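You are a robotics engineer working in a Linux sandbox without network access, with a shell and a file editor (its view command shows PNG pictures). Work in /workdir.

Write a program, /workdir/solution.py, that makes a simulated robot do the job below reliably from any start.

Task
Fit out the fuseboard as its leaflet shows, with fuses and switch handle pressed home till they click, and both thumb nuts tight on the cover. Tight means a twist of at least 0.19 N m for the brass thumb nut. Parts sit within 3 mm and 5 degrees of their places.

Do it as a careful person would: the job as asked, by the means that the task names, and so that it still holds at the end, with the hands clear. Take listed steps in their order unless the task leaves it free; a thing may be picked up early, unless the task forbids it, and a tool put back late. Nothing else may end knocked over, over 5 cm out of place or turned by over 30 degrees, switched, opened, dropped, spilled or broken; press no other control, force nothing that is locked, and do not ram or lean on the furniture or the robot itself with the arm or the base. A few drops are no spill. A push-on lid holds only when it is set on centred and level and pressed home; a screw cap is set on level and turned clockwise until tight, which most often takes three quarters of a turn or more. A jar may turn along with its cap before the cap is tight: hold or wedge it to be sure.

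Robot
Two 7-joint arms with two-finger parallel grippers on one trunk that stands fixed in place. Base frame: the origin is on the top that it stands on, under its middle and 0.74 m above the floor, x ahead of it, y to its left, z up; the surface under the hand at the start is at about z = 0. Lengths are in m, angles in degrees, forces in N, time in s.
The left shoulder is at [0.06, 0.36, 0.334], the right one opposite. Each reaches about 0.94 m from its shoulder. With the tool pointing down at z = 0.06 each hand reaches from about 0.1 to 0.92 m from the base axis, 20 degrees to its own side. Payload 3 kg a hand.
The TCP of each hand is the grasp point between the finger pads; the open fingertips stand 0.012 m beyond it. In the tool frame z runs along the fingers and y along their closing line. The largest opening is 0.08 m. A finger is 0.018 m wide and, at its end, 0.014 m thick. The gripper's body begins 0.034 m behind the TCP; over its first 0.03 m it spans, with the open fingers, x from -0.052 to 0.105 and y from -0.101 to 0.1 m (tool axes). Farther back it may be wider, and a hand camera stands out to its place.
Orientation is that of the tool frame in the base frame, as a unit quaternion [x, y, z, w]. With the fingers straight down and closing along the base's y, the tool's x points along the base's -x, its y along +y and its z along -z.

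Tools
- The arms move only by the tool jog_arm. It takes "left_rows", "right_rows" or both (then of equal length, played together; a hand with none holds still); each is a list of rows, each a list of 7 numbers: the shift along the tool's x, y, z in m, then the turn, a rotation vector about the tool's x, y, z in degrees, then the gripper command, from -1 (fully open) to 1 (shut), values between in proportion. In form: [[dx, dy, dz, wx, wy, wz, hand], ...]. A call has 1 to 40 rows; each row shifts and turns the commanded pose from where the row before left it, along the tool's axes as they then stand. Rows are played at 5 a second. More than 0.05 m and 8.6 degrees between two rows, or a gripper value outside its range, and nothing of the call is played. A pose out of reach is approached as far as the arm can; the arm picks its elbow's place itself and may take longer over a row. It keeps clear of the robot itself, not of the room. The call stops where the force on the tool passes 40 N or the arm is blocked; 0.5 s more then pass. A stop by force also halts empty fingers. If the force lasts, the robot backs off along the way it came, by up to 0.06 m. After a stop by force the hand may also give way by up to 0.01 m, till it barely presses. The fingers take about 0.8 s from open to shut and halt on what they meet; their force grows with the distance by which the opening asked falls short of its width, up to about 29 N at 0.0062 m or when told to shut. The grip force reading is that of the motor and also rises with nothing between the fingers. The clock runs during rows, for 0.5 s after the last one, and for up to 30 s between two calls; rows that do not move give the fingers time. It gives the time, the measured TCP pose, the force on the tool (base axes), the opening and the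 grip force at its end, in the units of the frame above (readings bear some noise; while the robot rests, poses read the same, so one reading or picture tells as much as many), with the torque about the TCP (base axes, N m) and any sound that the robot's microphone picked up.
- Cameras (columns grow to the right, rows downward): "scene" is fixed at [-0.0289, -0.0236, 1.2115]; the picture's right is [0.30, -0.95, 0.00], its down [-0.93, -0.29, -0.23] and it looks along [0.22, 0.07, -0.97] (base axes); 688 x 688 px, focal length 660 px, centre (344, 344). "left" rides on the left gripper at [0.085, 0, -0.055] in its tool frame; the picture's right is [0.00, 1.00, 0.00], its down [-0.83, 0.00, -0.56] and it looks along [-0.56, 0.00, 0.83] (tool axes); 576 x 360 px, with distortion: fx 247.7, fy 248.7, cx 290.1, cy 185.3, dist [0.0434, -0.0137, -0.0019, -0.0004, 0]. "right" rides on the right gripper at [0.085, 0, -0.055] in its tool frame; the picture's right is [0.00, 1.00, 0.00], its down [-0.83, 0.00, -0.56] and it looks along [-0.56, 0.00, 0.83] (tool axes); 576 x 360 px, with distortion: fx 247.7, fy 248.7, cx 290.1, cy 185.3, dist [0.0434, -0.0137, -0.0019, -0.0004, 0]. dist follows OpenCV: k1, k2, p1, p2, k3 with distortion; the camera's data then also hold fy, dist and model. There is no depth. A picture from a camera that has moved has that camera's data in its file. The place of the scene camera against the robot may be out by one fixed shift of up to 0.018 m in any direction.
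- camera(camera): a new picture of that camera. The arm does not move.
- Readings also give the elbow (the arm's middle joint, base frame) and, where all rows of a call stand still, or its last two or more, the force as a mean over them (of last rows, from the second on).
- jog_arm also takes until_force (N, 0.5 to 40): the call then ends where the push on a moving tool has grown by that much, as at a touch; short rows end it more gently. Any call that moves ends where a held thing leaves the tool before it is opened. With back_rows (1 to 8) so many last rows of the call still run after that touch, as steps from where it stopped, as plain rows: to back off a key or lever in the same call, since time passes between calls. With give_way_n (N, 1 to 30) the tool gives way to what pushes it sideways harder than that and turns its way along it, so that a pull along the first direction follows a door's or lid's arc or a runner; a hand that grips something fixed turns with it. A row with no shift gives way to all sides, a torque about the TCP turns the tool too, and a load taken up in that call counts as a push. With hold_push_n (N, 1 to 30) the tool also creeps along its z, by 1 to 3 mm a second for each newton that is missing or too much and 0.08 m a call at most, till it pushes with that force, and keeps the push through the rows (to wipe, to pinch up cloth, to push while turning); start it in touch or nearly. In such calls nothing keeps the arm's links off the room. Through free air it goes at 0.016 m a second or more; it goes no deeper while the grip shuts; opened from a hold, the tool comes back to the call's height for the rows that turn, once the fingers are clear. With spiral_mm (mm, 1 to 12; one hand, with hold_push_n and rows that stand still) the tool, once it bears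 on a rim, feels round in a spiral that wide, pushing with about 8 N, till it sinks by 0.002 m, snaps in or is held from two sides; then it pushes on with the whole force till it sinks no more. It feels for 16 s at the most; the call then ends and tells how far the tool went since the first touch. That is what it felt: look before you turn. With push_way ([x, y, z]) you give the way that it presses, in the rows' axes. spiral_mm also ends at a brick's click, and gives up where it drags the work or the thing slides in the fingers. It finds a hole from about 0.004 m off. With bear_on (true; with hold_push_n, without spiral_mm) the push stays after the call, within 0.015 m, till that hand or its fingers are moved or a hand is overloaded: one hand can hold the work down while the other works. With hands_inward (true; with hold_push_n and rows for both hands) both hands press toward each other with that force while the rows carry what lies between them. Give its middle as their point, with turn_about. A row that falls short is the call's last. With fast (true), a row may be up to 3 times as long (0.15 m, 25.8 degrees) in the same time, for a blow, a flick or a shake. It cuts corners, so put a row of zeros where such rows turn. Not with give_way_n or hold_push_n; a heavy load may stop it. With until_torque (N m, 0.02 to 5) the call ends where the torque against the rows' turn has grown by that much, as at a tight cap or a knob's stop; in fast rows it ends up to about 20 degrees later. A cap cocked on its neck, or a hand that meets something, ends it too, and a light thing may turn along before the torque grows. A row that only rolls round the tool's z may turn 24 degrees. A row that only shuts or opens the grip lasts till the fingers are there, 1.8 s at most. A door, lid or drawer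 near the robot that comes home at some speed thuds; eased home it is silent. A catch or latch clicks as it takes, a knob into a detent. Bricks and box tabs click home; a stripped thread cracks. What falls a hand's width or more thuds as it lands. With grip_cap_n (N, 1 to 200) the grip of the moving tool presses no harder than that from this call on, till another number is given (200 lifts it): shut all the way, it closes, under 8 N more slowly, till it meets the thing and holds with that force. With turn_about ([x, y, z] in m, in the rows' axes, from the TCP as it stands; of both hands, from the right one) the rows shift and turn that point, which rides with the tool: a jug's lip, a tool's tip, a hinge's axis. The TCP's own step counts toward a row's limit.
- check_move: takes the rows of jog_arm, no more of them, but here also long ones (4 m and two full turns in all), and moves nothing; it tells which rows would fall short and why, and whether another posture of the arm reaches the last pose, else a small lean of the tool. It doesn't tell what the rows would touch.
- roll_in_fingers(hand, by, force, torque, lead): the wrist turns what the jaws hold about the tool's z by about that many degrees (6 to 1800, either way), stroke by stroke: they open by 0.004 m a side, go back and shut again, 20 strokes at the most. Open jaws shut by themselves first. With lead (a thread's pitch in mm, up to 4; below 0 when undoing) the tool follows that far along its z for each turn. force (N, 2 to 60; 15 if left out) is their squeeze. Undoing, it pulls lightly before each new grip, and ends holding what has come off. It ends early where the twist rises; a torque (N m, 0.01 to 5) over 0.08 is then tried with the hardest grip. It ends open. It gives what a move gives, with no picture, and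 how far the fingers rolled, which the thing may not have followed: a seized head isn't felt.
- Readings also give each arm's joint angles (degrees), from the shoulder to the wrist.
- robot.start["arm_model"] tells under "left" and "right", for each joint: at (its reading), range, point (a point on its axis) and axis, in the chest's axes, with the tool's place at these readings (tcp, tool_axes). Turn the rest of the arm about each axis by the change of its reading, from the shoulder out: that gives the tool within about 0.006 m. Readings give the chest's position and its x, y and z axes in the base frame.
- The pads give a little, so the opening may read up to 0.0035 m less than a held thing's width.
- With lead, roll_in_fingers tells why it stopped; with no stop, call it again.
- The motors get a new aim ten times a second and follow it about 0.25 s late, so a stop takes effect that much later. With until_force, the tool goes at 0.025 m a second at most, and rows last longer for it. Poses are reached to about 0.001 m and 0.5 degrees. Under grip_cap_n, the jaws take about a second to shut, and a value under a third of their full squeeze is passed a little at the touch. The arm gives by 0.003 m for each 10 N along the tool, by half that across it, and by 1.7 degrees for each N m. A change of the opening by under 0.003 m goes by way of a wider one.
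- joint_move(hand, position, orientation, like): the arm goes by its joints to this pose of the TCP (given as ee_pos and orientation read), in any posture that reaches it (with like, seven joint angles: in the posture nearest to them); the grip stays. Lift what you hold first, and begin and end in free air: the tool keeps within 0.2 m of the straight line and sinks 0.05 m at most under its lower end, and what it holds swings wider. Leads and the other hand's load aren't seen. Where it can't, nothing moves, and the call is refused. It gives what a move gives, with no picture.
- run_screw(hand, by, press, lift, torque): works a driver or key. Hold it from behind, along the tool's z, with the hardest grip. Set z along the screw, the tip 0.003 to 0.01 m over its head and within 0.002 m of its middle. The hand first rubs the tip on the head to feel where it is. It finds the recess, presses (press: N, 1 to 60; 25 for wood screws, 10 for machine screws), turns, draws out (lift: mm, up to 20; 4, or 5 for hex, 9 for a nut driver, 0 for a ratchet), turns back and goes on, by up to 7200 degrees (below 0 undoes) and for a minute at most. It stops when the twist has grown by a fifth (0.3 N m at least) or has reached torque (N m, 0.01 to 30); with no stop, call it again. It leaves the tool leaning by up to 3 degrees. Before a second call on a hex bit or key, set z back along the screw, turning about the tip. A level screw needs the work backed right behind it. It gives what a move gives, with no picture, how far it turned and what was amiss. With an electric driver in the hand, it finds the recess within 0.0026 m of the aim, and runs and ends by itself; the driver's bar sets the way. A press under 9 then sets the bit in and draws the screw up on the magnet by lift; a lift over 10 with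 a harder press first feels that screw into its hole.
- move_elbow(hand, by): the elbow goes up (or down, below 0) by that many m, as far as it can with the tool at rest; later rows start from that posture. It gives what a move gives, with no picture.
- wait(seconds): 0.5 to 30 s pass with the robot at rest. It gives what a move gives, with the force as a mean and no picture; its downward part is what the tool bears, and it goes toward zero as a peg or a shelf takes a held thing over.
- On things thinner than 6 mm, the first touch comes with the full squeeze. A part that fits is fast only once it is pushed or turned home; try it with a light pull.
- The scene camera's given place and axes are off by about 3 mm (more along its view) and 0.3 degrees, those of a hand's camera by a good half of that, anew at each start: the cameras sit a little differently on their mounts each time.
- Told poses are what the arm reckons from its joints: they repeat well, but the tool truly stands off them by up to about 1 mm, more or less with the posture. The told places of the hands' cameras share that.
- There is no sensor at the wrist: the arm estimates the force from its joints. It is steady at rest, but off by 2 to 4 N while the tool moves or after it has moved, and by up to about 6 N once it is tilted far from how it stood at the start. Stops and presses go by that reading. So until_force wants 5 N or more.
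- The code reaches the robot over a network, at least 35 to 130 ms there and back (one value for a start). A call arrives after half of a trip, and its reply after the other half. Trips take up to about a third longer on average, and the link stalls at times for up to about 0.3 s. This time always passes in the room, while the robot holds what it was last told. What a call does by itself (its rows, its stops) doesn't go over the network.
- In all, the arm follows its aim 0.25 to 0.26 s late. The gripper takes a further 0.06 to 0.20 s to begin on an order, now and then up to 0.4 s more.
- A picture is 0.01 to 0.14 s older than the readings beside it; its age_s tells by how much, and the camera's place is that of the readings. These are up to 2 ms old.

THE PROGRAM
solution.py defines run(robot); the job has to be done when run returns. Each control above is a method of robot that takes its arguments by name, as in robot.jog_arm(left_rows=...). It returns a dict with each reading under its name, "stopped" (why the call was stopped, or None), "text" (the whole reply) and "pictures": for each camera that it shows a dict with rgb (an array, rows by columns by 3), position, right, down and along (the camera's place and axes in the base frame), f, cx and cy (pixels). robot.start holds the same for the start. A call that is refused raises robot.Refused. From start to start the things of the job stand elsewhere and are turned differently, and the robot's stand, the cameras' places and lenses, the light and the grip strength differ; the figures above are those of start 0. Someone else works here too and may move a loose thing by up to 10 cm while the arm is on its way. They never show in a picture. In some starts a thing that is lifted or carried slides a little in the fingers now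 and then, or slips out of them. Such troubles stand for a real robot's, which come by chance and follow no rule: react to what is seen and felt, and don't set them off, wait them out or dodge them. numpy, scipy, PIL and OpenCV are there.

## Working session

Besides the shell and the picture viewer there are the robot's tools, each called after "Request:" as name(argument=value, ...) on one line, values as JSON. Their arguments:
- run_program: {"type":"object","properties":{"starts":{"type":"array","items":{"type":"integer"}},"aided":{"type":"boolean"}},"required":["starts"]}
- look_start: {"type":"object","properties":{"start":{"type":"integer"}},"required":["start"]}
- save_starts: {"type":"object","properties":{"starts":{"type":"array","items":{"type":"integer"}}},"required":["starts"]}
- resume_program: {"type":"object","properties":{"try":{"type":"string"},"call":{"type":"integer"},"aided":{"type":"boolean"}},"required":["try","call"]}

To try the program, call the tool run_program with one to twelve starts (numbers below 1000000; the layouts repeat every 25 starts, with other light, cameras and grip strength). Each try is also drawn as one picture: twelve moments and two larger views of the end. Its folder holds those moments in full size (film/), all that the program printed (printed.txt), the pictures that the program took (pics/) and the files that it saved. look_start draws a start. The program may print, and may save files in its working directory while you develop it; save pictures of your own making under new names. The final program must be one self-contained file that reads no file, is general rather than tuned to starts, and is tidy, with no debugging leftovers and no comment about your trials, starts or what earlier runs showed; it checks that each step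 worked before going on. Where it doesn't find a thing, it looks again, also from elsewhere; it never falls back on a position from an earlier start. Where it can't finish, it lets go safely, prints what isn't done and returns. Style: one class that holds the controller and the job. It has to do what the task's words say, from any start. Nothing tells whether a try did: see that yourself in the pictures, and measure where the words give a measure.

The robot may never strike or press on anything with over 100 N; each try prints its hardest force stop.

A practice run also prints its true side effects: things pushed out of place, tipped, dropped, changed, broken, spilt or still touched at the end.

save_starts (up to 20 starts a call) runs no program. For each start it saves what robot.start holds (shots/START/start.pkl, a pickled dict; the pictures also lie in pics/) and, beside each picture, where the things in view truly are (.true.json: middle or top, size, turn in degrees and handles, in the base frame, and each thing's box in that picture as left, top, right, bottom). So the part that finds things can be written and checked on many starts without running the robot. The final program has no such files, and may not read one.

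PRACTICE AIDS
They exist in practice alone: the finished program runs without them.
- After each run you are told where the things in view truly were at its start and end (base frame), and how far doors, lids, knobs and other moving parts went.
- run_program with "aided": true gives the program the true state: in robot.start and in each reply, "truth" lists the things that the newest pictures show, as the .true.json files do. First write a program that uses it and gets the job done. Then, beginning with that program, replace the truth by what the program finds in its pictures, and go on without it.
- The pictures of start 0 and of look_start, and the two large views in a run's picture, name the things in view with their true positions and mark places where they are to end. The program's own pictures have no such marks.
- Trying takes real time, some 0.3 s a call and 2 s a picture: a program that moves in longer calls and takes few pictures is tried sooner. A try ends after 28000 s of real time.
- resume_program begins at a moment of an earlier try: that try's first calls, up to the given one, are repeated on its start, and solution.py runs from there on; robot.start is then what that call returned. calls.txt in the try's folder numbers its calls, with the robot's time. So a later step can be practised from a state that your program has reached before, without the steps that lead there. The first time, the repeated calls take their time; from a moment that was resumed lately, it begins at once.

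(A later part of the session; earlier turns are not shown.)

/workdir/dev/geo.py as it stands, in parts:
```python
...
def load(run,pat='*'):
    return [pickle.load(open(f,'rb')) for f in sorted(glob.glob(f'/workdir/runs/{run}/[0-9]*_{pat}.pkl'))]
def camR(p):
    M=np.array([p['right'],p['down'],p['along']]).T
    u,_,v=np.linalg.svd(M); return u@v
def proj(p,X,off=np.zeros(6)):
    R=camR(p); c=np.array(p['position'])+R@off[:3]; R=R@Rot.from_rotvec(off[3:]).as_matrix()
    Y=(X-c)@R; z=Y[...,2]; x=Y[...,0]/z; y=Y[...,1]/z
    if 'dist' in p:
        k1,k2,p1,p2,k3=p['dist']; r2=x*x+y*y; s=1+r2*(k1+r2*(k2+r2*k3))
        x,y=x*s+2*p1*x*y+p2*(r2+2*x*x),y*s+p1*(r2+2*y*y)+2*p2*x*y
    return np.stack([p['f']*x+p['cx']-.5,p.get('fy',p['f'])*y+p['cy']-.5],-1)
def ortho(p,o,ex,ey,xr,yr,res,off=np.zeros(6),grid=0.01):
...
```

Request:
run_program(starts=[4], aided=true)

```text
start 4: the program ran to its end; ended at 142 s after 92 calls; force stops 0; side effects: sr fuse cover is still touched; sr board nut1 is still touched; picture: runs/006_start4/film.png
truly, at the start (base frame, m): spare fuseboard middle [0.288, -0.015, 0.06], turned -88.0 degrees; red fuse shield middle [0.478, -0.291, 0.008], turned -2.0 degrees; blue fuse shield middle [0.13, -0.107, 0.008], turned -57.0 degrees; white fuse shield middle [0.064, -0.198, 0.008], turned 176.0 degrees; green fuse shield middle [0.199, -0.277, 0.008], turned 74.0 degrees; white fuse shield middle [0.352, -0.3, 0.008], turned -1.0 degrees; yellow fuse shield middle [0.466, -0.026, 0.008], turned 109.0 degrees; clear fuse cover middle [0.512, 0.308, 0.033], turned -167.0 degrees; red fuse carrier middle [0.511, 0.431, 0.02], turned -23.0 degrees; blue fuse carrier middle [0.417, 0.085, 0.02], turned -25.0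 degrees; white fuse carrier middle [0.347, 0.375, 0.02], turned -12.0 degrees; white fuse carrier middle [0.474, 0.194, 0.02], turned 68.0 degrees; yellow fuse carrier middle [0.32, 0.208, 0.02], turned 74.0 degrees; main switch handle middle [0.505, -0.374, 0.012], turned -5.0 degrees; brass thumb nut middle [0.353, -0.408, 0.007], turned -74.0 degrees; brass thumb nut middle [0.404, 0.007, 0.007], turned -134.0 degrees
truly, at the end (base frame, m): spare fuseboard middle [0.288, -0.015, 0.06], turned -88.0 degrees; red fuse shield middle [0.477, -0.291, 0.008], turned -2.0 degrees; blue fuse shield middle [0.13, -0.107, 0.008], turned -57.0 degrees; white fuse shield middle [0.064, -0.198, 0.008], turned 176.0 degrees; green fuse shield middle [0.199, -0.277, 0.008], turned 74.0 degrees; white fuse shield middle [0.352, -0.3, 0.008], turned -1.0 degrees; yellow fuse shield middle [0.466, -0.026, 0.008], turned 109.0 degrees; clear fuse cover middle [0.421, 0.121, 0.296], turned -180.0 degrees; red fuse carrier middle [0.511, 0.431, 0.02], turned -23.0 degrees; blue fuse carrier middle [0.418, 0.086, 0.02], turned -25.0 degrees; white fuse carrier middle [0.347, 0.375, 0.02], turned -12.0 degrees; white fuse carrier middle [0.474, 0.194, 0.02], turned 68.0 degrees; yellow fuse carrier middle [0.32, 0.208, 0.02], turned 74.0 degrees; main switch handle middle [0.504, -0.373, 0.012], turned -5.0 degrees; brass thumb nut middle [0.419, -0.032, 0.282], turned 7.0 degrees; brass thumb nut middle [0.404, 0.007, 0.007], turned -134.0 degrees
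 1.0, 0.0, 0.002] F [1.2, -0.7, 0.5] T [0.28, 0.1, -0.01] w 0.0797 0.1 None []
go right [ 0.478 -0.291  0.12 ] err mm [-0.8  0.2  0.7] deg [-0.23 -0.23  0.05] q [70.5, 7.3, -58.4, 152.0, 14.3, 24.7, 1.3] F [0.2, -0.7, -2.9] None []
go right [ 0.353 -0.408  0.12 ] err mm [-0.4  0.7  0.9] deg [ 0.   -0.11 -0.23] q [36.3, -22.4, -59.5, 171.9, -45.8, 27.2, 21.4] F [1.3, -0.9, -0.5] None []
go right [ 0.353 -0.408  0.015] err mm [ 0.  -0.4  0.5] deg [0.   0.11 0.  ] q [28.7, 20.4, -19.5, 160.0, 83.5, 6.7, -73.0] F [0.7, -1.9, 0.6] None []
grip right 111.4 [0.3529, -0.4083, 0.0155] [0.0, 1.0, 0.0, -0.001] F [0.7, -2.1, 1.1] T [0.54, 0.1, -0.06] w 0.0243 27.3 None []
go right [ 0.353 -0.408  0.12 ] err mm [-0.6  0.4 -0.1] deg [-0.11  0.23  0.  ] q [107.4, 51.7, -95.8, 167.9, 75.0, 53.9, -57.5] F [1.1, -1.3, -2.0] None []
go right [ 0.45 -0.15  0.3 ] err mm [-0.4 -0.6  0.2] deg [-0.04  0.21 -0.15] q [127.2, 23.2, -124.3, 150.4, 89.8, 88.7, -136.4] F [-0.7, 0.0, -1.2] None []
go left [ 0.45   -0.0965  0.3562] err mm [ 0.1 -0.1 -0.3] deg [ 0.05  0.26 -0.01] q [14.9, -2.2, 30.5, 125.9, 51.2, 36.8, -81.2] F [-1.5, 0.7, 1.2] None []
go left [ 0.45   -0.0756  0.3219] err mm [ 0.5 -0.1 -0.6] deg [ 0.39 -0.11 -0.02] q [13.2, -0.5, 25.6, 133.8, 101.8, 48.3, -130.6] F [-3.1, 0.2, 2.1] None []
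go right [ 0.4 -0.3  0.3] err mm [-0.5  0.   0.3] deg [-0.24  0.08 -0.08] q [126.6, 63.2, -124.3, 152.5, 48.1, 80.2, -120.5] F [0.8, -0.7, -0.7] None []
go left [0.512 0.308 0.2  ] err mm [0.2 1.1 0.5] deg [ 0.24 -0.09  0.21] q [-26.7, -4.5, 33.5, 144.8, 3.5, 39.0, 17.1] F [-0.7, -1.0, 0.2] None []
go left [0.512 0.308 0.066] err mm [-0.3  0.3  0.2] deg [ 0.24 -0.09 -0.03] q [-22.8, 19.0, 25.1, 144.4, -24.7, 19.9, 37.6] F [-0.5, 1.0, -1.5] None []
grip left 132.9 [0.5118, 0.3087, 0.0662] [-0.113, 0.994, 0.003, 0.002] F [-0.3, 0.5, -1.0] T [0.11, -0.07, -0.05] w 0.0116 27.0 None []
go left [0.512 0.308 0.2  ] err mm [0.4 0.3 0.3] deg [ 0.24 -0.09 -0.03] q [-28.8, -4.5, 35.7, 144.8, 3.8, 38.8, 16.8] F [-0.2, -0.1, -2.3] None []
go left [0.42 0.12 0.33] err mm [-0.1  0.3 -0.1] deg [0.11 0.34 0.11] q [-12.1, -26.7, 42.3, 139.0, 19.9, 63.1, 17.7] F [0.5, 0.5, -1.9] None []
go right [ 0.42   -0.0319  0.3552] err mm [ 0.1  0.4 -0.1] deg [-0.17 -0.1   0.22] q [139.6, 47.4, -120.4, 143.8, 91.8, 83.6, -109.7] F [-0.5, -1.2, 0.3] None []
go right [ 0.42   -0.041   0.2858] err mm [-0.5  0.1 -0.6] deg [-0.06 -0.    0.  ] q [130.8, 28.3, -109.7, 152.3, 110.6, 87.0, -135.8] F [1.0, 0.7, 1.6] None []
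```

```bash
cd /workdir; cut -c1-420 runs/006_start4/printed.txt | head -11; grep -E 'grip|reach' runs/006_start4/printed.txt | cut -c1-330; cat > tmp/pk.py <<'E'
import sys,cv2,numpy as np,pickle
out,cols,sc=sys.argv[1],int(sys.argv[2]),float(sys.argv[3])
ims=[]
for f in sys.argv[4:]:
    p=pickle.load(open(f,'rb')); im=p['rgb'][:,:,::-1]
    if p['cam']!='scene': im=im[::-1,::-1]
    im=cv2.resize(im.copy(),None,fx=sc,fy=sc,interpolation=cv2.INTER_CUBIC if sc>1 else cv2.INTER_AREA)
    cv2.putText(im,f.split('/')[-1][:-4],(5,18),0,.6,(0,255,255),2)
    ims.append(im)
h=max(i.shape[0] for i in ims);w=max(i.shape[1] for i in ims)
ims=[np.pad(i,((0,h-i.shape[0]),(0,w-i.shape[1]),(0,0))) for i in ims]
while len(ims)%cols: ims.append(ims[0]*0)
cv2.imwrite(out,np.vstack([np.hstack(ims[i:i+cols]) for i in range(0,len(ims),cols)]))
E
python3 tmp/pk.py tmp/a.png 4 0.88 runs/006_start4/0*.pkl
```

```text
jm 1.9 right 1.5 [0.3499, -0.4499, 0.3506] [0.001, 1.0, 0.001, 0.0] F [1.5, -0.6, -0.1] T [0.19, 0.21, 0.11] w 0.0799 0.2 None []
[-19.7, -46.7, 2.1, 156.6, 1.8, 70.1, -18.8]
jm 0.9 right 2.4 [0.3498, -0.45, 0.3505] [0.001, 1.0, 0.0, -0.001] F [1.4, -0.9, 0.5] T [0.19, 0.21, 0.01] w 0.0799 0.0 None []
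[-19.7, -46.7, 2.2, 156.6, 1.7, 70.2, -18.7]
jm 2.5 right 4.9 [0.1, -0.7504, 0.35] [0.708, 0.706, 0.002, -0.001] F [0.6, -1.4, -1.1] T [0.62, 0.08, 0.13] w 0.0799 0.0 None []
[-82.8, -28.0, -1.3, 144.0, -0.6, 64.3, 6.5]
jm 3.4 right 8.3 [0.3999, -0.2997, 0.3002] [0.002, 1.0, -0.001, 0.002] F [1.7, -2.4, 0.2] T [0.42, 0.18, -0.09] w 0.0799 0.0 None []
[9.3, -34.8, 0.8, 156.9, 0.4, 57.8, 9.9]
{'stopped': None, 'text': 'right hand would fall short: row 1 (row 1: joint 4 at its end (1 is at the shoulder); short by 0.256 m and 0.0 degrees; no clear posture reaches the last pose from here)', 'right hand would fall short': 'row 1 (row 1: joint 4 at its end (1 is at the shoulder); short by 0.256 m and 0.0 degrees; no clear posture reaches the last pose from here)', 'truth': [{'name': 'spare fuseboard', 'centre'
{'stopped': None, 'text': 'every row is in reach', 'every row is in reach': '', 'truth': [{'name': 'spare fuseboard', 'centre': [0.288, -0.015, 0.06], 'size': [0.36, 0.15, 0.119], 'yaw': -88.0, 'tilt': 0, 'foot_top_z': [0.0, 0.119]}, {'name': 'red fuse shield', 'centre': [0.478, -0.291, 0.008], 'size': [0.027, 0.052, 0.016], 'yaw': -2.0, 'tilt': 0, 'foot_top_z': [0.0, 0.016]}, {'name': 'blue fuse shield', 'centre': [
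go left [0.417 0.085 0.12 ] err mm [-0.1  0.7  0.3] deg [0.05 0.22 0.04] q [24.9, 7.4, 12.1, 147.0, -3.3, 26.1, 15.0] F [-0.4, 0.6, -0.9] None []
{'stopped': None, 'text': 'right hand would fall short: row 1 (row 1: joint 4 at its end (1 is at the shoulder); short by 0.256 m and 0.0 degrees; no clear posture reaches the last pose from here)', 'right hand would fall short': 'row 1 (row 1: joint 4 at its end (1 is at the shoulder); short by 0.256 m and 0.0 degrees; no clear
{'stopped': None, 'text': 'every row is in reach', 'every row is in reach': '', 'truth': [{'name': 'spare fuseboard', 'centre': [0.288, -0.015, 0.06], 'size': [0.36, 0.15, 0.119], 'yaw': -88.0, 'tilt': 0, 'foot_top_z': [0.0, 0.119]}, {'name': 'red fuse shield', 'centre': [0.478, -0.291, 0.008], 'size': [0.027, 0.052, 0.016], 'ya
grip left 14.2 [0.4163, 0.0855, 0.0337] [0.216, 0.976, 0.0, -0.002] F [-0.6, 0.4, -0.7] T [0.02, 0.0, -0.02] w 0.0405 27.6 None []
grip left 45.9 [0.4163, 0.0864, 0.0343] [0.217, 0.976, 0.0, 0.0] F [-0.4, 0.6, -0.5] T [-0.13, -0.06, -0.16] w 0.0408 3.8 None []
grip left 47.1 [0.4163, 0.0864, 0.0342] [0.217, 0.976, 0.0, 0.0] F [-0.7, 0.7, -0.2] T [-0.14, -0.09, -0.18] w 0.0799 0.1 None []
grip right 55.0 [0.5049, -0.3744, 0.02] [-0.676, 0.737, 0.0, -0.002] F [0.8, -2.6, -0.8] T [0.6, 0.09, 0.0] w 0.0275 26.8 None []
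grip right 74.9 [0.5042, -0.3738, 0.0205] [-0.676, 0.737, 0.0, 0.001] F [0.8, -2.2, -0.5] T [0.52, 0.27, -0.04] w 0.0799 0.0 None []
grip right 82.7 [0.4776, -0.2918, 0.0166] [0.018, 1.0, -0.001, 0.0] F [-0.2, -0.6, 1.0] T [0.27, -0.02, -0.01] w 0.0516 27.2 None []
grip right 104.2 [0.4773, -0.2915, 0.0173] [0.017, 1.0, 0.0, 0.002] F [1.2, -0.7, 0.5] T [0.28, 0.1, -0.01] w 0.0797 0.1 None []
grip right 111.4 [0.3529, -0.4083, 0.0155] [0.0, 1.0, 0.0, -0.001] F [0.7, -2.1, 1.1] T [0.54, 0.1, -0.06] w 0.0243 27.3 None []
grip left 132.9 [0.5118, 0.3087, 0.0662] [-0.113, 0.994, 0.003, 0.002] F [-0.3, 0.5, -1.0] T [0.11, -0.07, -0.05] w 0.0116 27.0 None []
```

View /workdir/tmp/a.png

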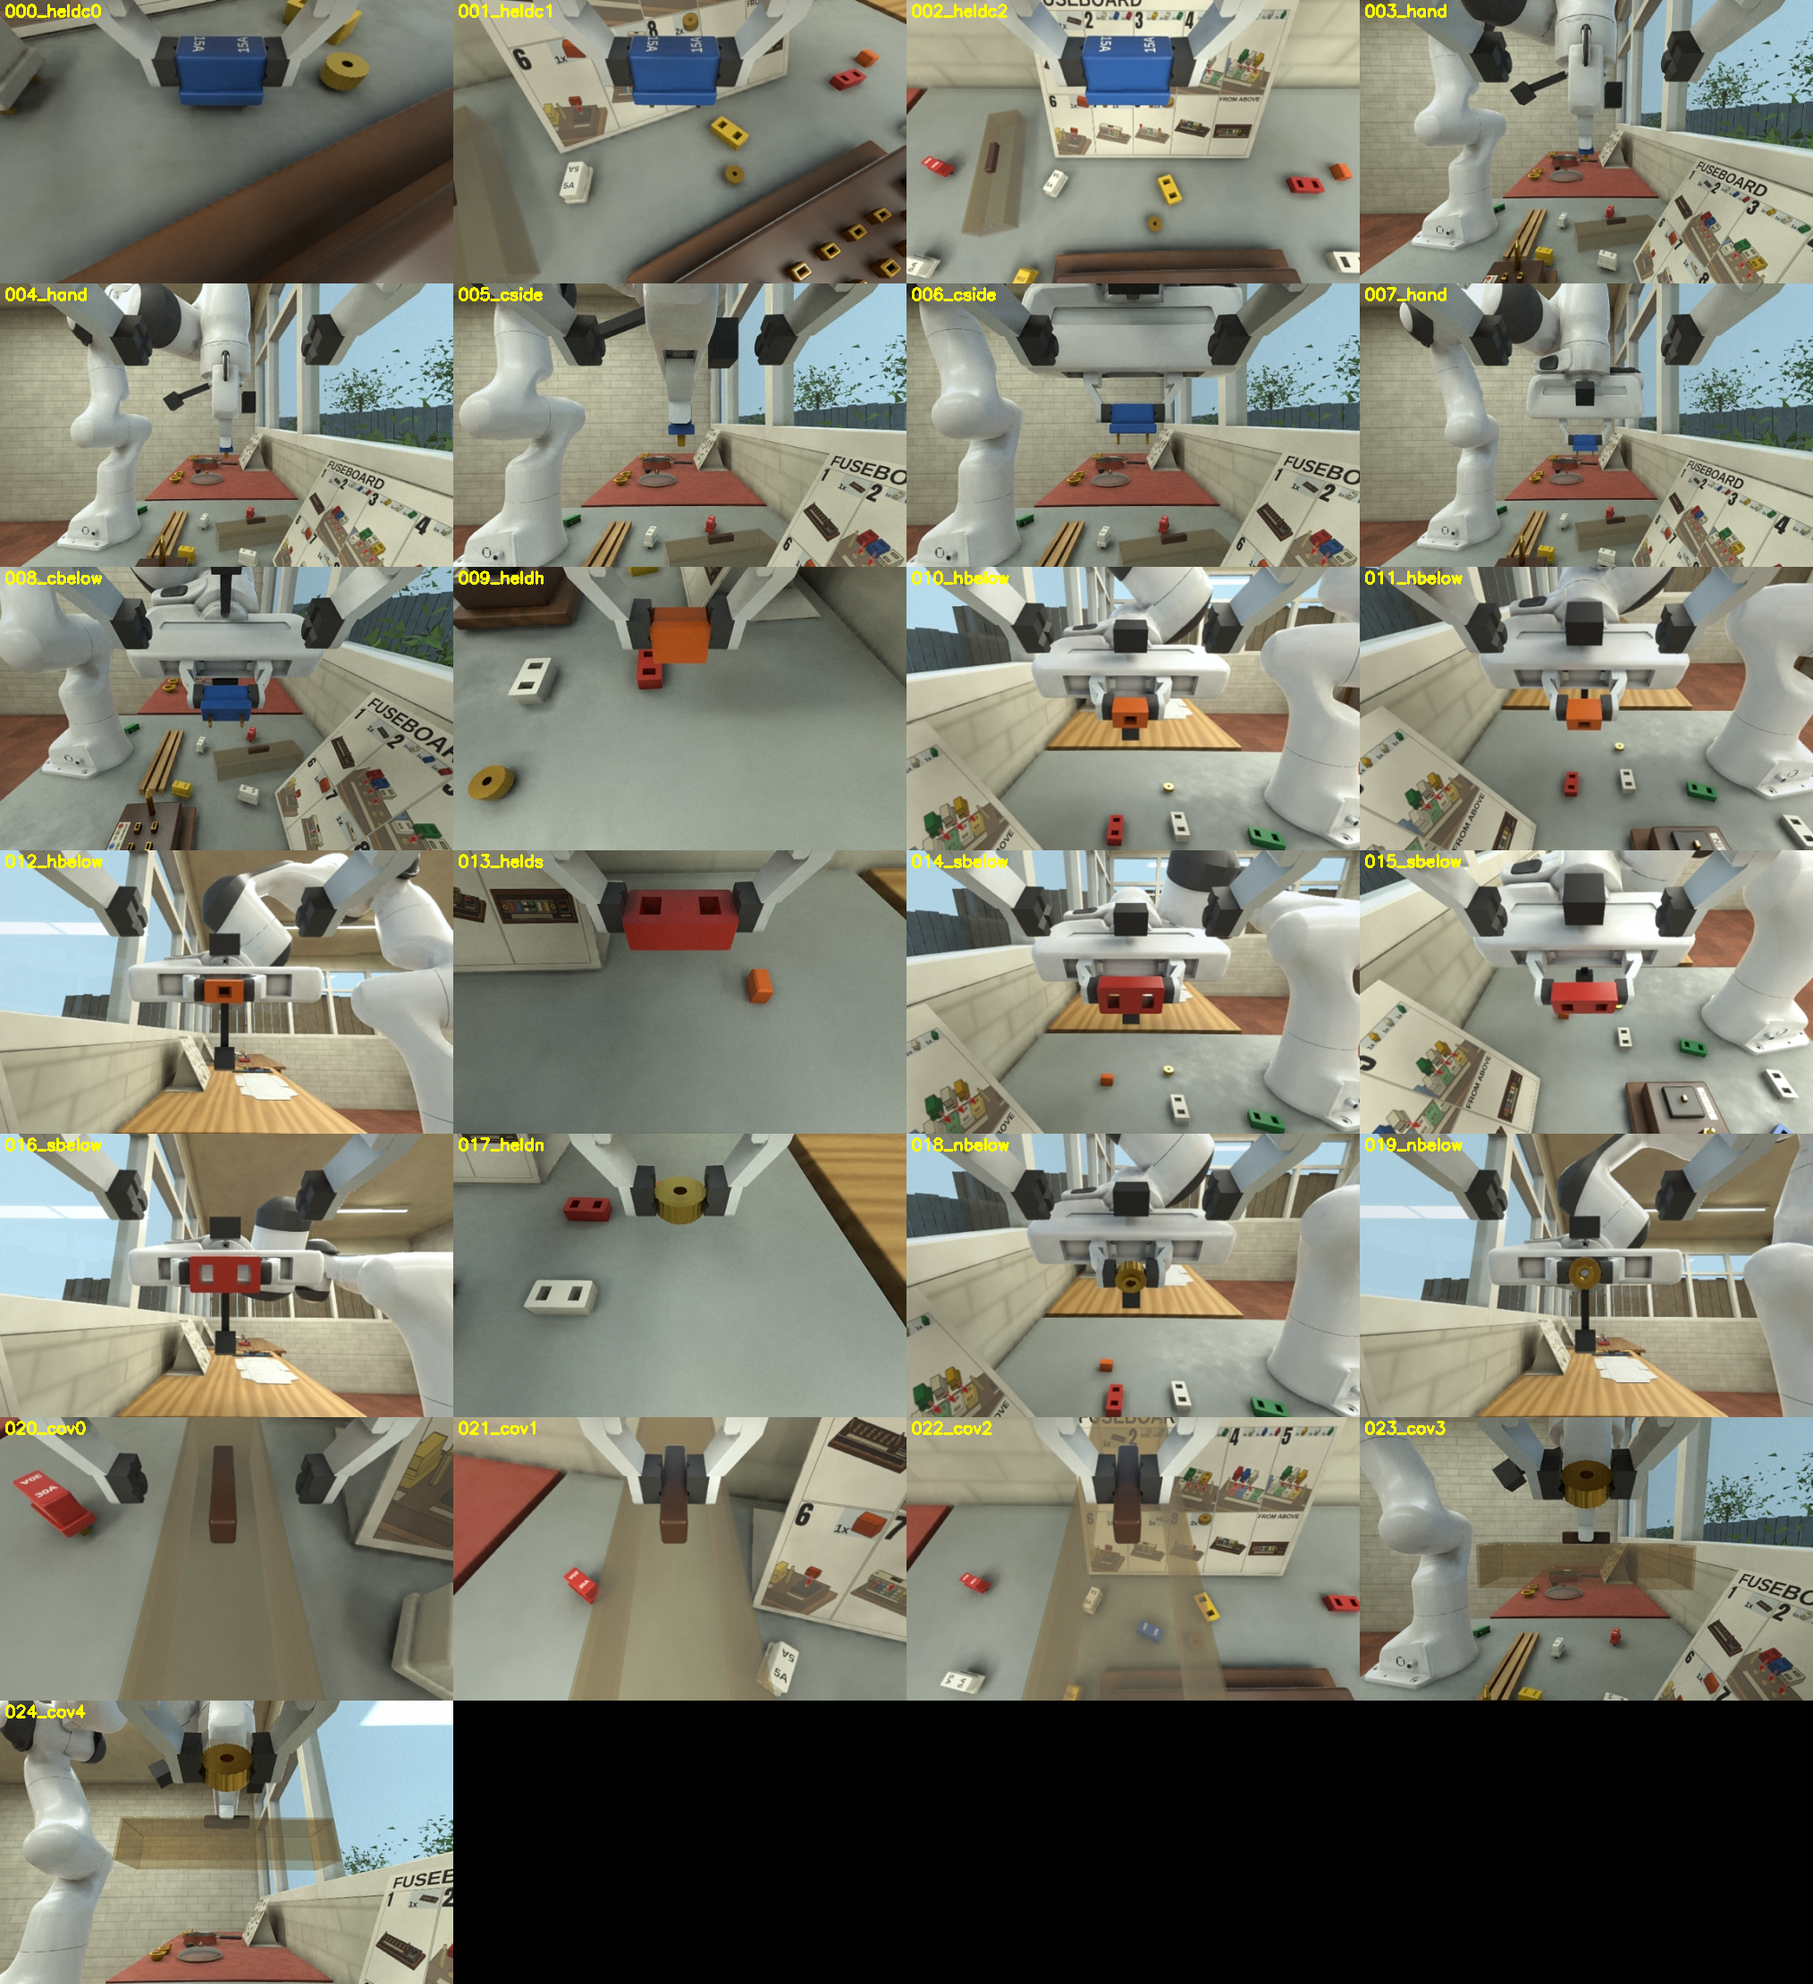

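```bash
cd /workdir; cat > tmp/o2.py <<'E'
import sys; sys.path.insert(0,'/workdir/dev')
from geo import *
offL=np.load('tmp/offL.npy')
P=load('006_start4')
def tool(p,h): return np.array(p['read'][h+'_ee_pos']),Rot.from_quat(p['read'][h+'_orientation']).as_matrix()
def O(i,h,o,a,b,xr,yr,res,grid=.005):
    p=P[i]; c,R=tool(p,h); return ortho(p,c+R@np.array(o),R@np.array(a),R@np.array(b),xr,yr,res,offL if p['cam']=='left' else np.zeros(6),grid)
X,Y,Z=np.eye(3)
r1=np.hstack([O(5,'left',[0,-.02,0],-X,-Z,(-.03,.03),(-.042,.012),.0001),O(6,'left',[0,0,0],Y,-Z,(-.03,.03),(-.042,.012),.0001),O(12,'right',[0,0,.0205],Y,X,(-.03,.03),(-.027,.027),.0001)])
r2=np.hstack([O(16,'right',[0,0,.017],Y,X,(-.03,.03),(-.02,.02),.0001),O(19,'right',[0,0,.0155],Y,X,(-.03,.03),(-.02,.02),.0001),O(13,'right',[0,0,.001],Y,X,(-.03,.03),(-.02,.02),.0001)])
r3=np.hstack([O(4,'left',[0,0,0],-X,-Z,(-.15,.15),(-.03,.27),.0005,.02),O(7,'left',[0,0,0],Y,-Z,(-.15,.15),(-.03,.27),.0005,.02),O(5,'left',[0,0,0],-X,-Z,(-.12,.06),(-.04,.14),.0003,.01)])
w=min(r.shape[1] for r in(r1,r2,r3))
cv2.imwrite('tmp/a.png',np.vstack([r[:,:w] for r in(r1,r2,r3)]))
E
python3 tmp/o2.py
```

```text
(no output)
```

View /workdir/tmp/a.png

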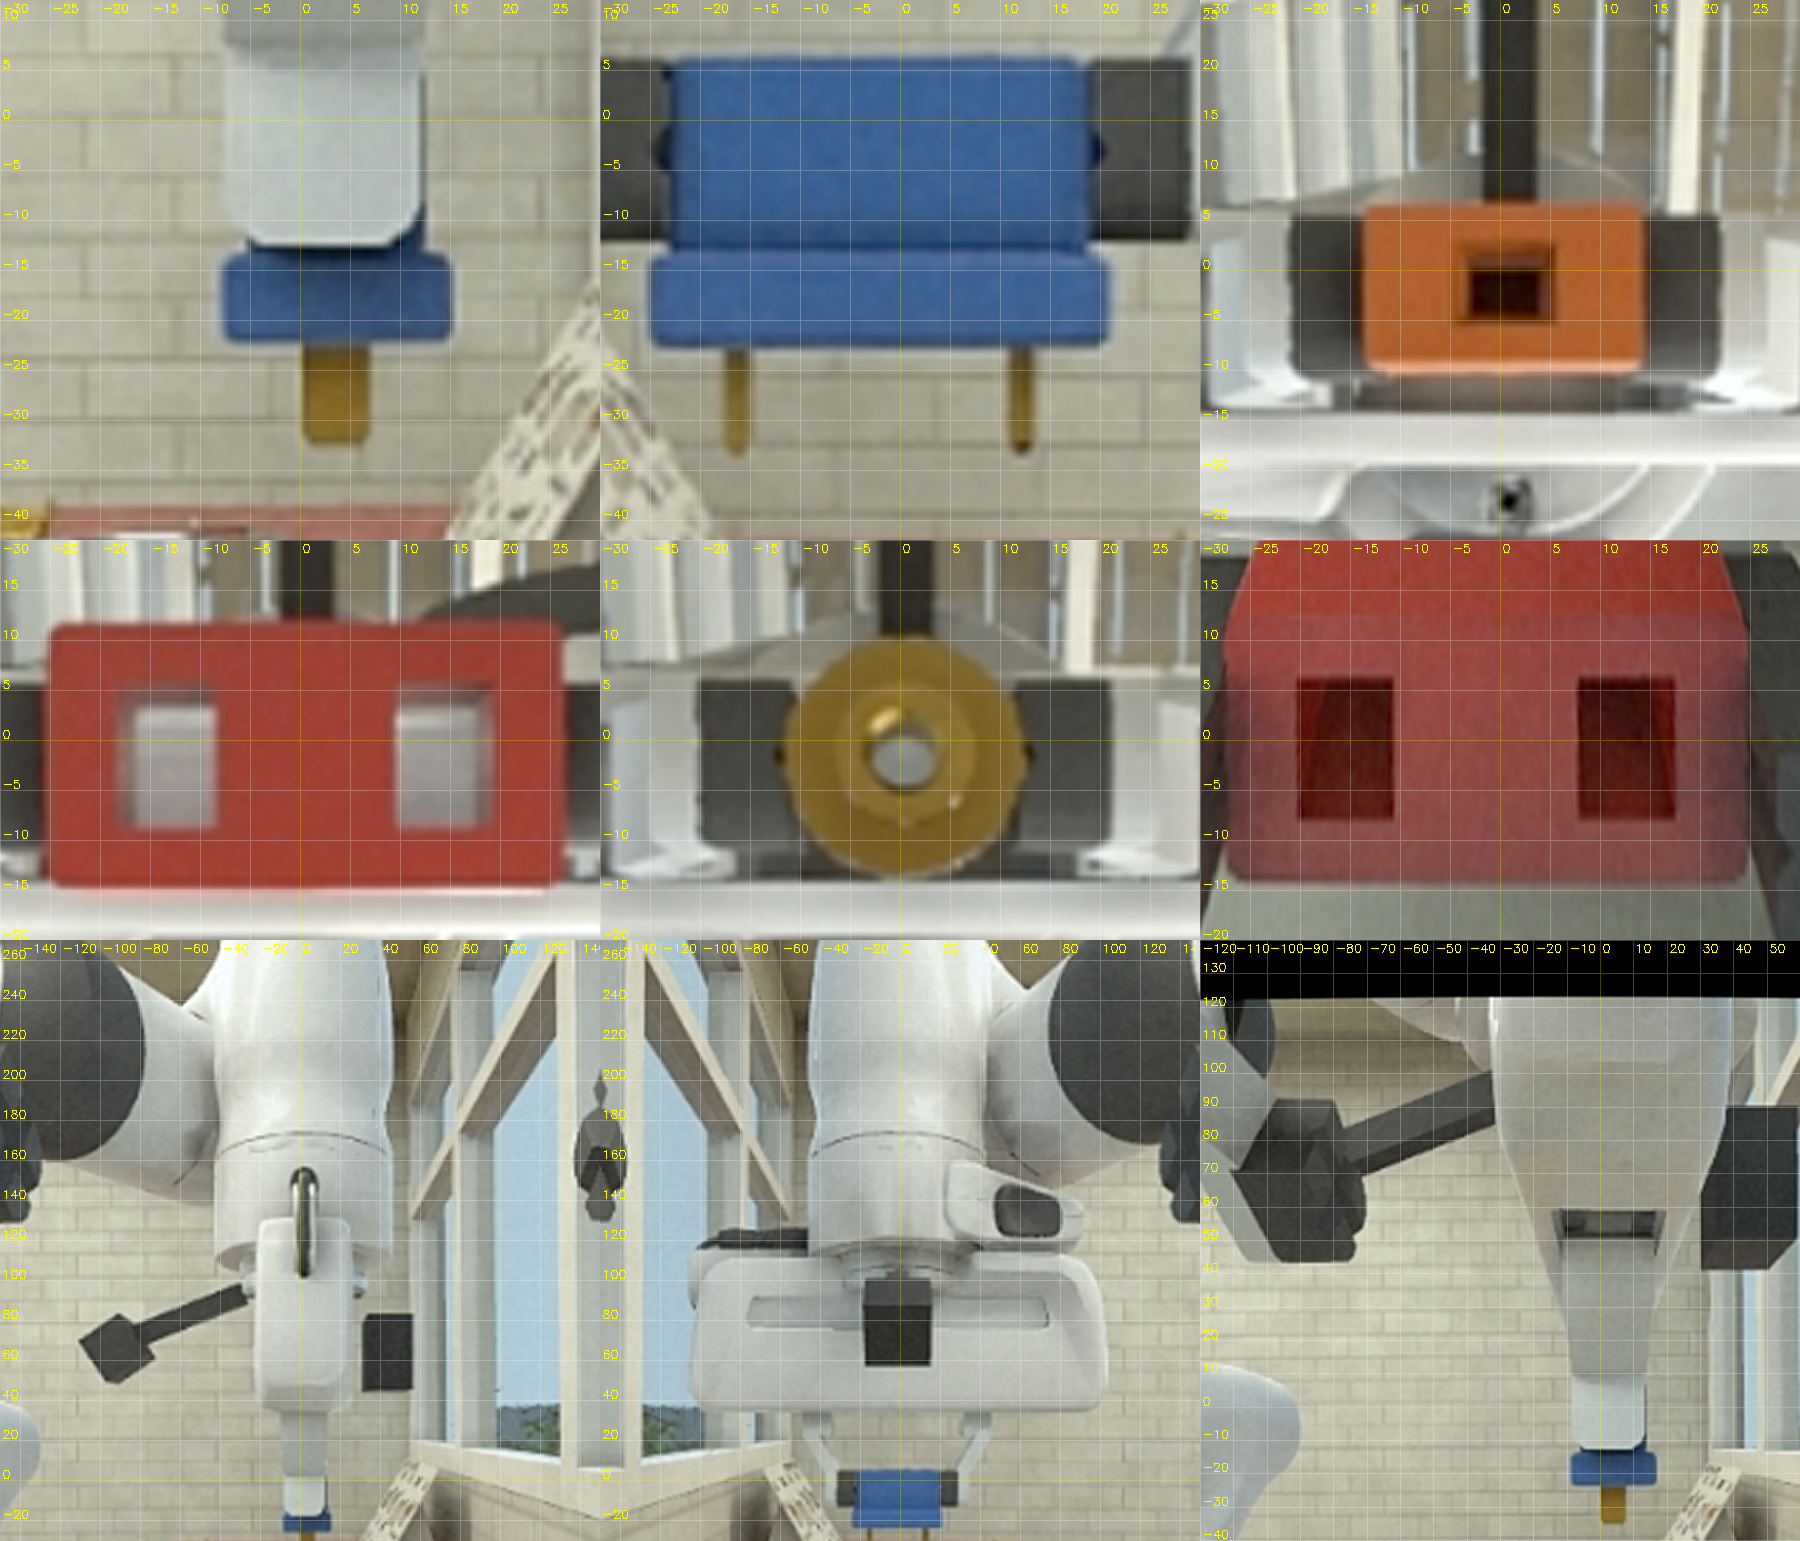

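```bash
cd /workdir; cat > dev/measure.py <<'E'
"""Development tool: fits the dimensions of parametric models to edges in many pictures."""
import sys; sys.path.insert(0,'/workdir/dev')
from geo import *
from scipy.spatial import ConvexHull
from scipy.optimize import least_squares
def ring(hx,hy,z,r=0,x=0,y=0):
    if r==0: return np.array([[x+a*hx,y+b*hy,z] for a,b in[(1,1),(-1,1),(-1,-1),(1,-1)]])
    out=[]
    for k,(a,b) in enumerate([(1,1),(-1,1),(-1,-1),(1,-1)]):
        for t in np.radians(90*k+np.array([0,45,90])): out.append([x+a*(hx-r)+r*np.cos(t),y+b*(hy-r)+r*np.sin(t),z])
    return np.array(out)
def disc(r,z,n=24,x=0,y=0,ph=0):
    t=np.arange(n)*2*np.pi/n+ph; return np.c_[x+r*np.cos(t),y+r*np.sin(t),np.full(n,z)]
def block(hx,hy,z0,z1,r=0,x=0,y=0,top=0,bot=0):
    L=[ring(hx,hy,z0+bot,r,x,y),ring(hx,hy,z1-top,r,x,y)]
    for b,z,s in((top,z1,-1),(bot,z0,1)):
        if b: L+= [ring(hx-.29*b,hy-.29*b,z+s*.29*b,max(r-.29*b,.05),x,y),ring(hx-b,hy-b,z,max(r-b,.05),x,y)]
    return np.vstack(L)
def topo(solids,marks,step):
    E=[];planes=[];o=0
    for S in solids:
        h=ConvexHull(S); planes.append(np.unique(h.equations.round(7),axis=0))
        for i,(tri,nb) in enumerate(zip(h.simplices,h.neighbors)):
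            for k in range(3):
                j=nb[k]; n1,n2=h.equations[i,:3],h.equations[j,:3]
                if j>i and n1@n2<.9995: E.append((o+tri[k-1],o+tri[k-2],n1,n2,n1@n2<.5))
        o+=len(S)
    for M,n in marks:
        for k in range(len(M)): E.append((o+k-1 if k else o+len(M)-1,o+k,np.array(n),np.array(n),True))
        o+=len(M)
    V=np.vstack(list(solids)+[m for m,_ in marks]); out=[]
    for a,b,n1,n2,sh in E:
        l=np.linalg.norm(V[a]-V[b]); 
        if l<.9: continue
        n=max(1,int(l/step))
        for t in (np.arange(n)+1)/(n+1): out.append((a,b,t,n1,n2,sh))
    return [np.array(c) for c in zip(*out)],planes
def verts(m): return np.vstack(list(m[0])+[a for a,_ in m[1]])
def hidden(X,c,planes):
    hid=np.zeros(len(X),bool); d=c-X
    for pl in planes:
        a=X@pl[:,:3].T+pl[:,3]+.1; b=d@pl[:,:3].T
        with np.errstate(divide='ignore',invalid='ignore'): t=-a/b
        lo=np.where(b<0,t,0).max(1); hi=np.where(b>=0,t,1).min(1)
        hid|=np.maximum(lo,0)<np.minimum(hi,1)
    return hid
def search(img,uv,nrm,rng):
    s=np.arange(-rng-1,rng+1.01,.5); tg=np.c_[-nrm[:,1],nrm[:,0]]
    acc=0
    for k in(-.8,0,.8):
        Q=(uv[:,None]+s[None,:,None]*nrm[:,None]+k*tg[:,None]).astype(np.float32)
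        acc=acc+cv2.remap(img,Q[...,0],Q[...,1],cv2.INTER_CUBIC)/3
    g=np.linalg.norm(acc[:,2:]-acc[:,:-2],axis=2); s=s[1:-1]
    pk=(g[:,1:-1]>=g[:,:-2])&(g[:,1:-1]>g[:,2:])
    sc=pk*g[:,1:-1]*np.exp(-.5*(s[1:-1]/(.6*rng))**2); k=sc.argmax(1)+1; i=np.arange(len(uv))
    a,b,c=g[i,k-1],g[i,k],g[i,k+1]
    return s[k]+.25*(a-c)/np.minimum(a-2*b+c,-1e-6), b*(sc.max(1)>0)
def fingers(w):
    out=[]
    for s in(1,-1):
        out.append(np.array([[x,s*(w/2+y),z] for x in(-11,11) for y,z in[(-1,14),(16,14),(-1,-8),(27,-30),(27,-45),(-1,-45)]]))
    return [np.unique(ConvexHull(S).equations.round(7),axis=0) for S in out]
def measure(model,prm,free,obs,step=1.5,draw=None,ranges=(4,3,2,1.5,1.5),minc=8):
    """obs: list of (picture, function prm->(R,t) in mm, function prm->mount offset)"""
    prm=dict(prm)
    for p,_,_ in obs: p['img']=cv2.GaussianBlur(p['rgb'].astype(np.float32),(0,0),.5)
    for rng in ranges:
        m=model(prm); (A,B,T,N1,N2,SH),planes=topo(*m,step); V=verts(m); C=[]
        for p,pose,off in obs:
            R,t=pose(prm); o=off(prm); X=V[A]+(V[B]-V[A])*T[:,None]
            c=(np.array(p['position'])+camR(p)@o[:3])*1000; cl=(c-t)@R; v=cl-X
            f1=(N1*v).sum(1)>0; f2=(N2*v).sum(1)>0
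            ok=((f1^f2)|(SH&f1&f2))&~hidden(X,cl,planes)
            W=X@R.T+t; h=p['cam']; tp=np.array(p['read'][h+'_ee_pos'])*1000; tR=Rot.from_quat(p['read'][h+'_orientation']).as_matrix()
            ok&=~hidden((W-tp)@tR,(c-tp)@tR,fingers(p['read'][h+'_width']*1000))
            uv=proj(p,W/1000,o); tg=(V[B]-V[A])@R.T; tg/=np.linalg.norm(tg,axis=1)[:,None]; e=proj(p,(W+.1*tg)/1000,o)-uv
            le=np.linalg.norm(e,axis=1); n=np.c_[e[:,1],-e[:,0]]/le[:,None]
            ok&=(uv>6).all(1)&(uv<[570,354]).all(1)&((W-c)@camR(p)[:,2]>20)
            i=np.flatnonzero(ok)
            if len(i)==0: C.append((i,uv[i],n[i],np.zeros(0),uv[i])); continue
            s,g=search(p['img'],uv[i],n[i],rng); k=g>minc
            C.append((i[k],(uv[i]+s[:,None]*n[i])[k],n[i][k],np.minimum(1,g[k]/30),uv[i]))
        def res(x):
            q={**prm,**dict(zip(free,x))}; V=verts(model(q)); X=V[A]+(V[B]-V[A])*T[:,None]; out=[]
            for (p,pose,off),(i,m_,n,w,_) in zip(obs,C):
                R,t=pose(q); out.append(((proj(p,(X[i]@R.T+t)/1000,off(q))-m_)*n).sum(1)*w)
            return np.concatenate(out+[(x-x0)*.3])
        x0=np.array([prm[k] for k in free],float)
        r=least_squares(res,x0,loss='cauchy',f_scale=rng/5,diff_step=None,max_nfev=12); prm.update(zip(free,r.x))
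    sd=np.sqrt(np.diag(np.linalg.inv(r.jac.T@r.jac)))*.3
    print('n',len(r.fun),'med',np.median(abs(r.fun)).round(3),'  '.join(f'{k}={prm[k]:.2f}({s:.2f})' for k,s in zip(free,sd)))
    if draw:
        ims=[]
        for (p,_,_),(i,m_,n,w,uv) in list(zip(obs,C))[:8]:
            if not len(uv): continue
            lo=np.maximum(uv.min(0)-8,0).astype(int); hi=np.minimum(uv.max(0)+8,[575,359]).astype(int); sc=min(480/(hi[0]-lo[0]),400/(hi[1]-lo[1]))
            im=cv2.warpAffine(p['rgb'][:,:,::-1].copy(),np.array([[sc,0,-sc*lo[0]],[0,sc,-sc*lo[1]]]),(480,400),flags=cv2.INTER_CUBIC)
            for u in uv: cv2.circle(im,tuple(np.round((u-lo)*sc).astype(int)),1,(0,255,0),-1)
            ims.append(im[::-1,::-1])
        while len(ims)%4: ims.append(ims[0]*0)
        cv2.imwrite(draw,np.vstack([np.hstack(ims[i:i+4]) for i in range(0,len(ims),4)]))
    return prm
def flat(k=''): return lambda q:(Rot.from_euler('z',q['yaw'+k],degrees=True).as_matrix(),np.array([q['X'+k],q['Y'+k],q.get('Z'+k,0)]))
def mount(k): return lambda q:np.array([q[k+'0']/1e3,q[k+'1']/1e3,q[k+'2']/1e3,*np.radians([q[k+'3'],q[k+'4'],q[k+'5']])])
def mprm(k,o): return {k+str(i):(o[i]*1e3 if i<3 else np.degrees(o[i])) for i in range(6)}
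UP=(0,0,1)
E
cat > tmp/m1.py <<'E'
import sys; sys.path.insert(0,'/workdir/dev')
from measure import *
def board(q):
    S=[block(q['bx'],q['by'],0,q['bz'],2.5,top=2.5),block(q['ux'],q['uy'],q['bz'],q['uz'],3,q['u0'],q['u1'],top=3)]
    M=[]
    for k in range(6):
        for s in(1,-1):
            x=q['w0']+k*q['pitch']; y=s*q['wy']
            S.append(block(q['cx'],q['cy'],q['uz'],q['cz'],0,x,y))
    for x in(q['p0'],q['p1']):
        S.append(np.vstack([disc(q['hr'],z,6,x,0,np.pi/6) for z in(q['uz'],q['hz'])]))
        S.append(np.vstack([disc(q['sr'],z,12,x,0) for z in(q['hz'],q['sz'])]))
    S.append(block(q['mx'],q['my'],q['uz'],q['mz'],3,q['m0'],q['m1'],top=2))
    S.append(block(q['gx'],q['gy'],q['mz'],q['gz'],0,q['g0'],q['g1']))
    M.append((ring(q['lx'],q['ly'],q['lz'],0,q['l0'],q['l1']),UP)); M.append((ring(q['kx'],q['ky'],q['lz'],0,q['k0'],q['k1']),UP))
    return S,M
q=dict(X=288,Y=-15,yaw=-88.5,bx=180,by=75,bz=18,ux=162,uy=52,uz=60,u0=0,u1=-3,w0=-110,pitch=32,wy=14,cx=6.5,cy=4,cz=72,p0=-140,p1=80,hr=7.5,hz=107,sr=3,sz=119,mx=23,my=26,mz=70,m0=130,m1=0,gx=4,gy=3,gz=80,g0=130,g1=0,lx=96,ly=10,lz=60.3,l0=-30,l1=-43,kx=23,ky=5.6,k0=130,k1=-42,**mprm('L',np.load('tmp/offL.npy')))
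obs=[(p,flat(),mount('L')) for p in load('005_start4','board')+load('005_start4','clip')]
q=measure(board,q,['X','Y','yaw','l0','l1','k0','k1','u0','u1'],obs,step=3,ranges=(4,3))
q=measure(board,q,[k for k in q if k not in('w0',)],obs,step=2.5,draw='tmp/a.png')
pickle.dump(q,open('tmp/qb.pkl','wb'))
E
time python3 tmp/m1.py
```

```text
n 18021 med 0.489 X=288.28(0.01)  Y=-15.58(0.01)  yaw=-88.43(0.00)  l0=-30.12(0.03)  l1=-43.37(0.01)  k0=129.58(0.05)  k1=-41.83(0.02)  u0=-0.72(0.03)  u1=-2.20(0.01)
n 21342 med 0.223 X=288.42(0.01)  Y=-15.49(0.02)  yaw=-88.42(0.00)  bx=180.21(0.04)  by=75.28(0.03)  bz=21.95(0.07)  ux=164.49(0.03)  uy=52.61(0.02)  uz=58.97(0.03)  u0=0.04(0.03)  u1=-2.67(0.02)  pitch=32.01(0.01)  wy=14.07(0.01)  cx=6.41(0.01)  cy=4.16(0.01)  cz=70.84(0.03)  p0=-140.05(0.03)  p1=80.04(0.03)  hr=5.98(0.01)  hz=106.35(0.05)  sr=2.95(0.02)  sz=118.95(0.06)  mx=21.66(0.05)  my=25.48(0.04)  mz=70.20(0.10)  m0=130.76(0.05)  m1=0.77(0.04)  gx=3.88(0.06)  gy=2.95(0.04)  gz=80.72(0.10)  g0=130.18(0.07)  g1=0.08(0.04)  lx=96.13(0.03)  ly=10.10(0.01)  lz=59.59(0.02)  l0=-29.95(0.03)  l1=-43.53(0.01)  kx=23.19(0.04)  ky=5.74(0.02)  k0=130.07(0.05)  k1=-41.98(0.02)  L0=-2.01(0.03)  L1=2.69(0.02)  L2=-0.17(0.03)  L3=0.09(0.01)  L4=-0.01(0.01)  L5=-0.13(0.00)
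real	0m15.904s
user	0m26.582s
sys	0m0.239s
```

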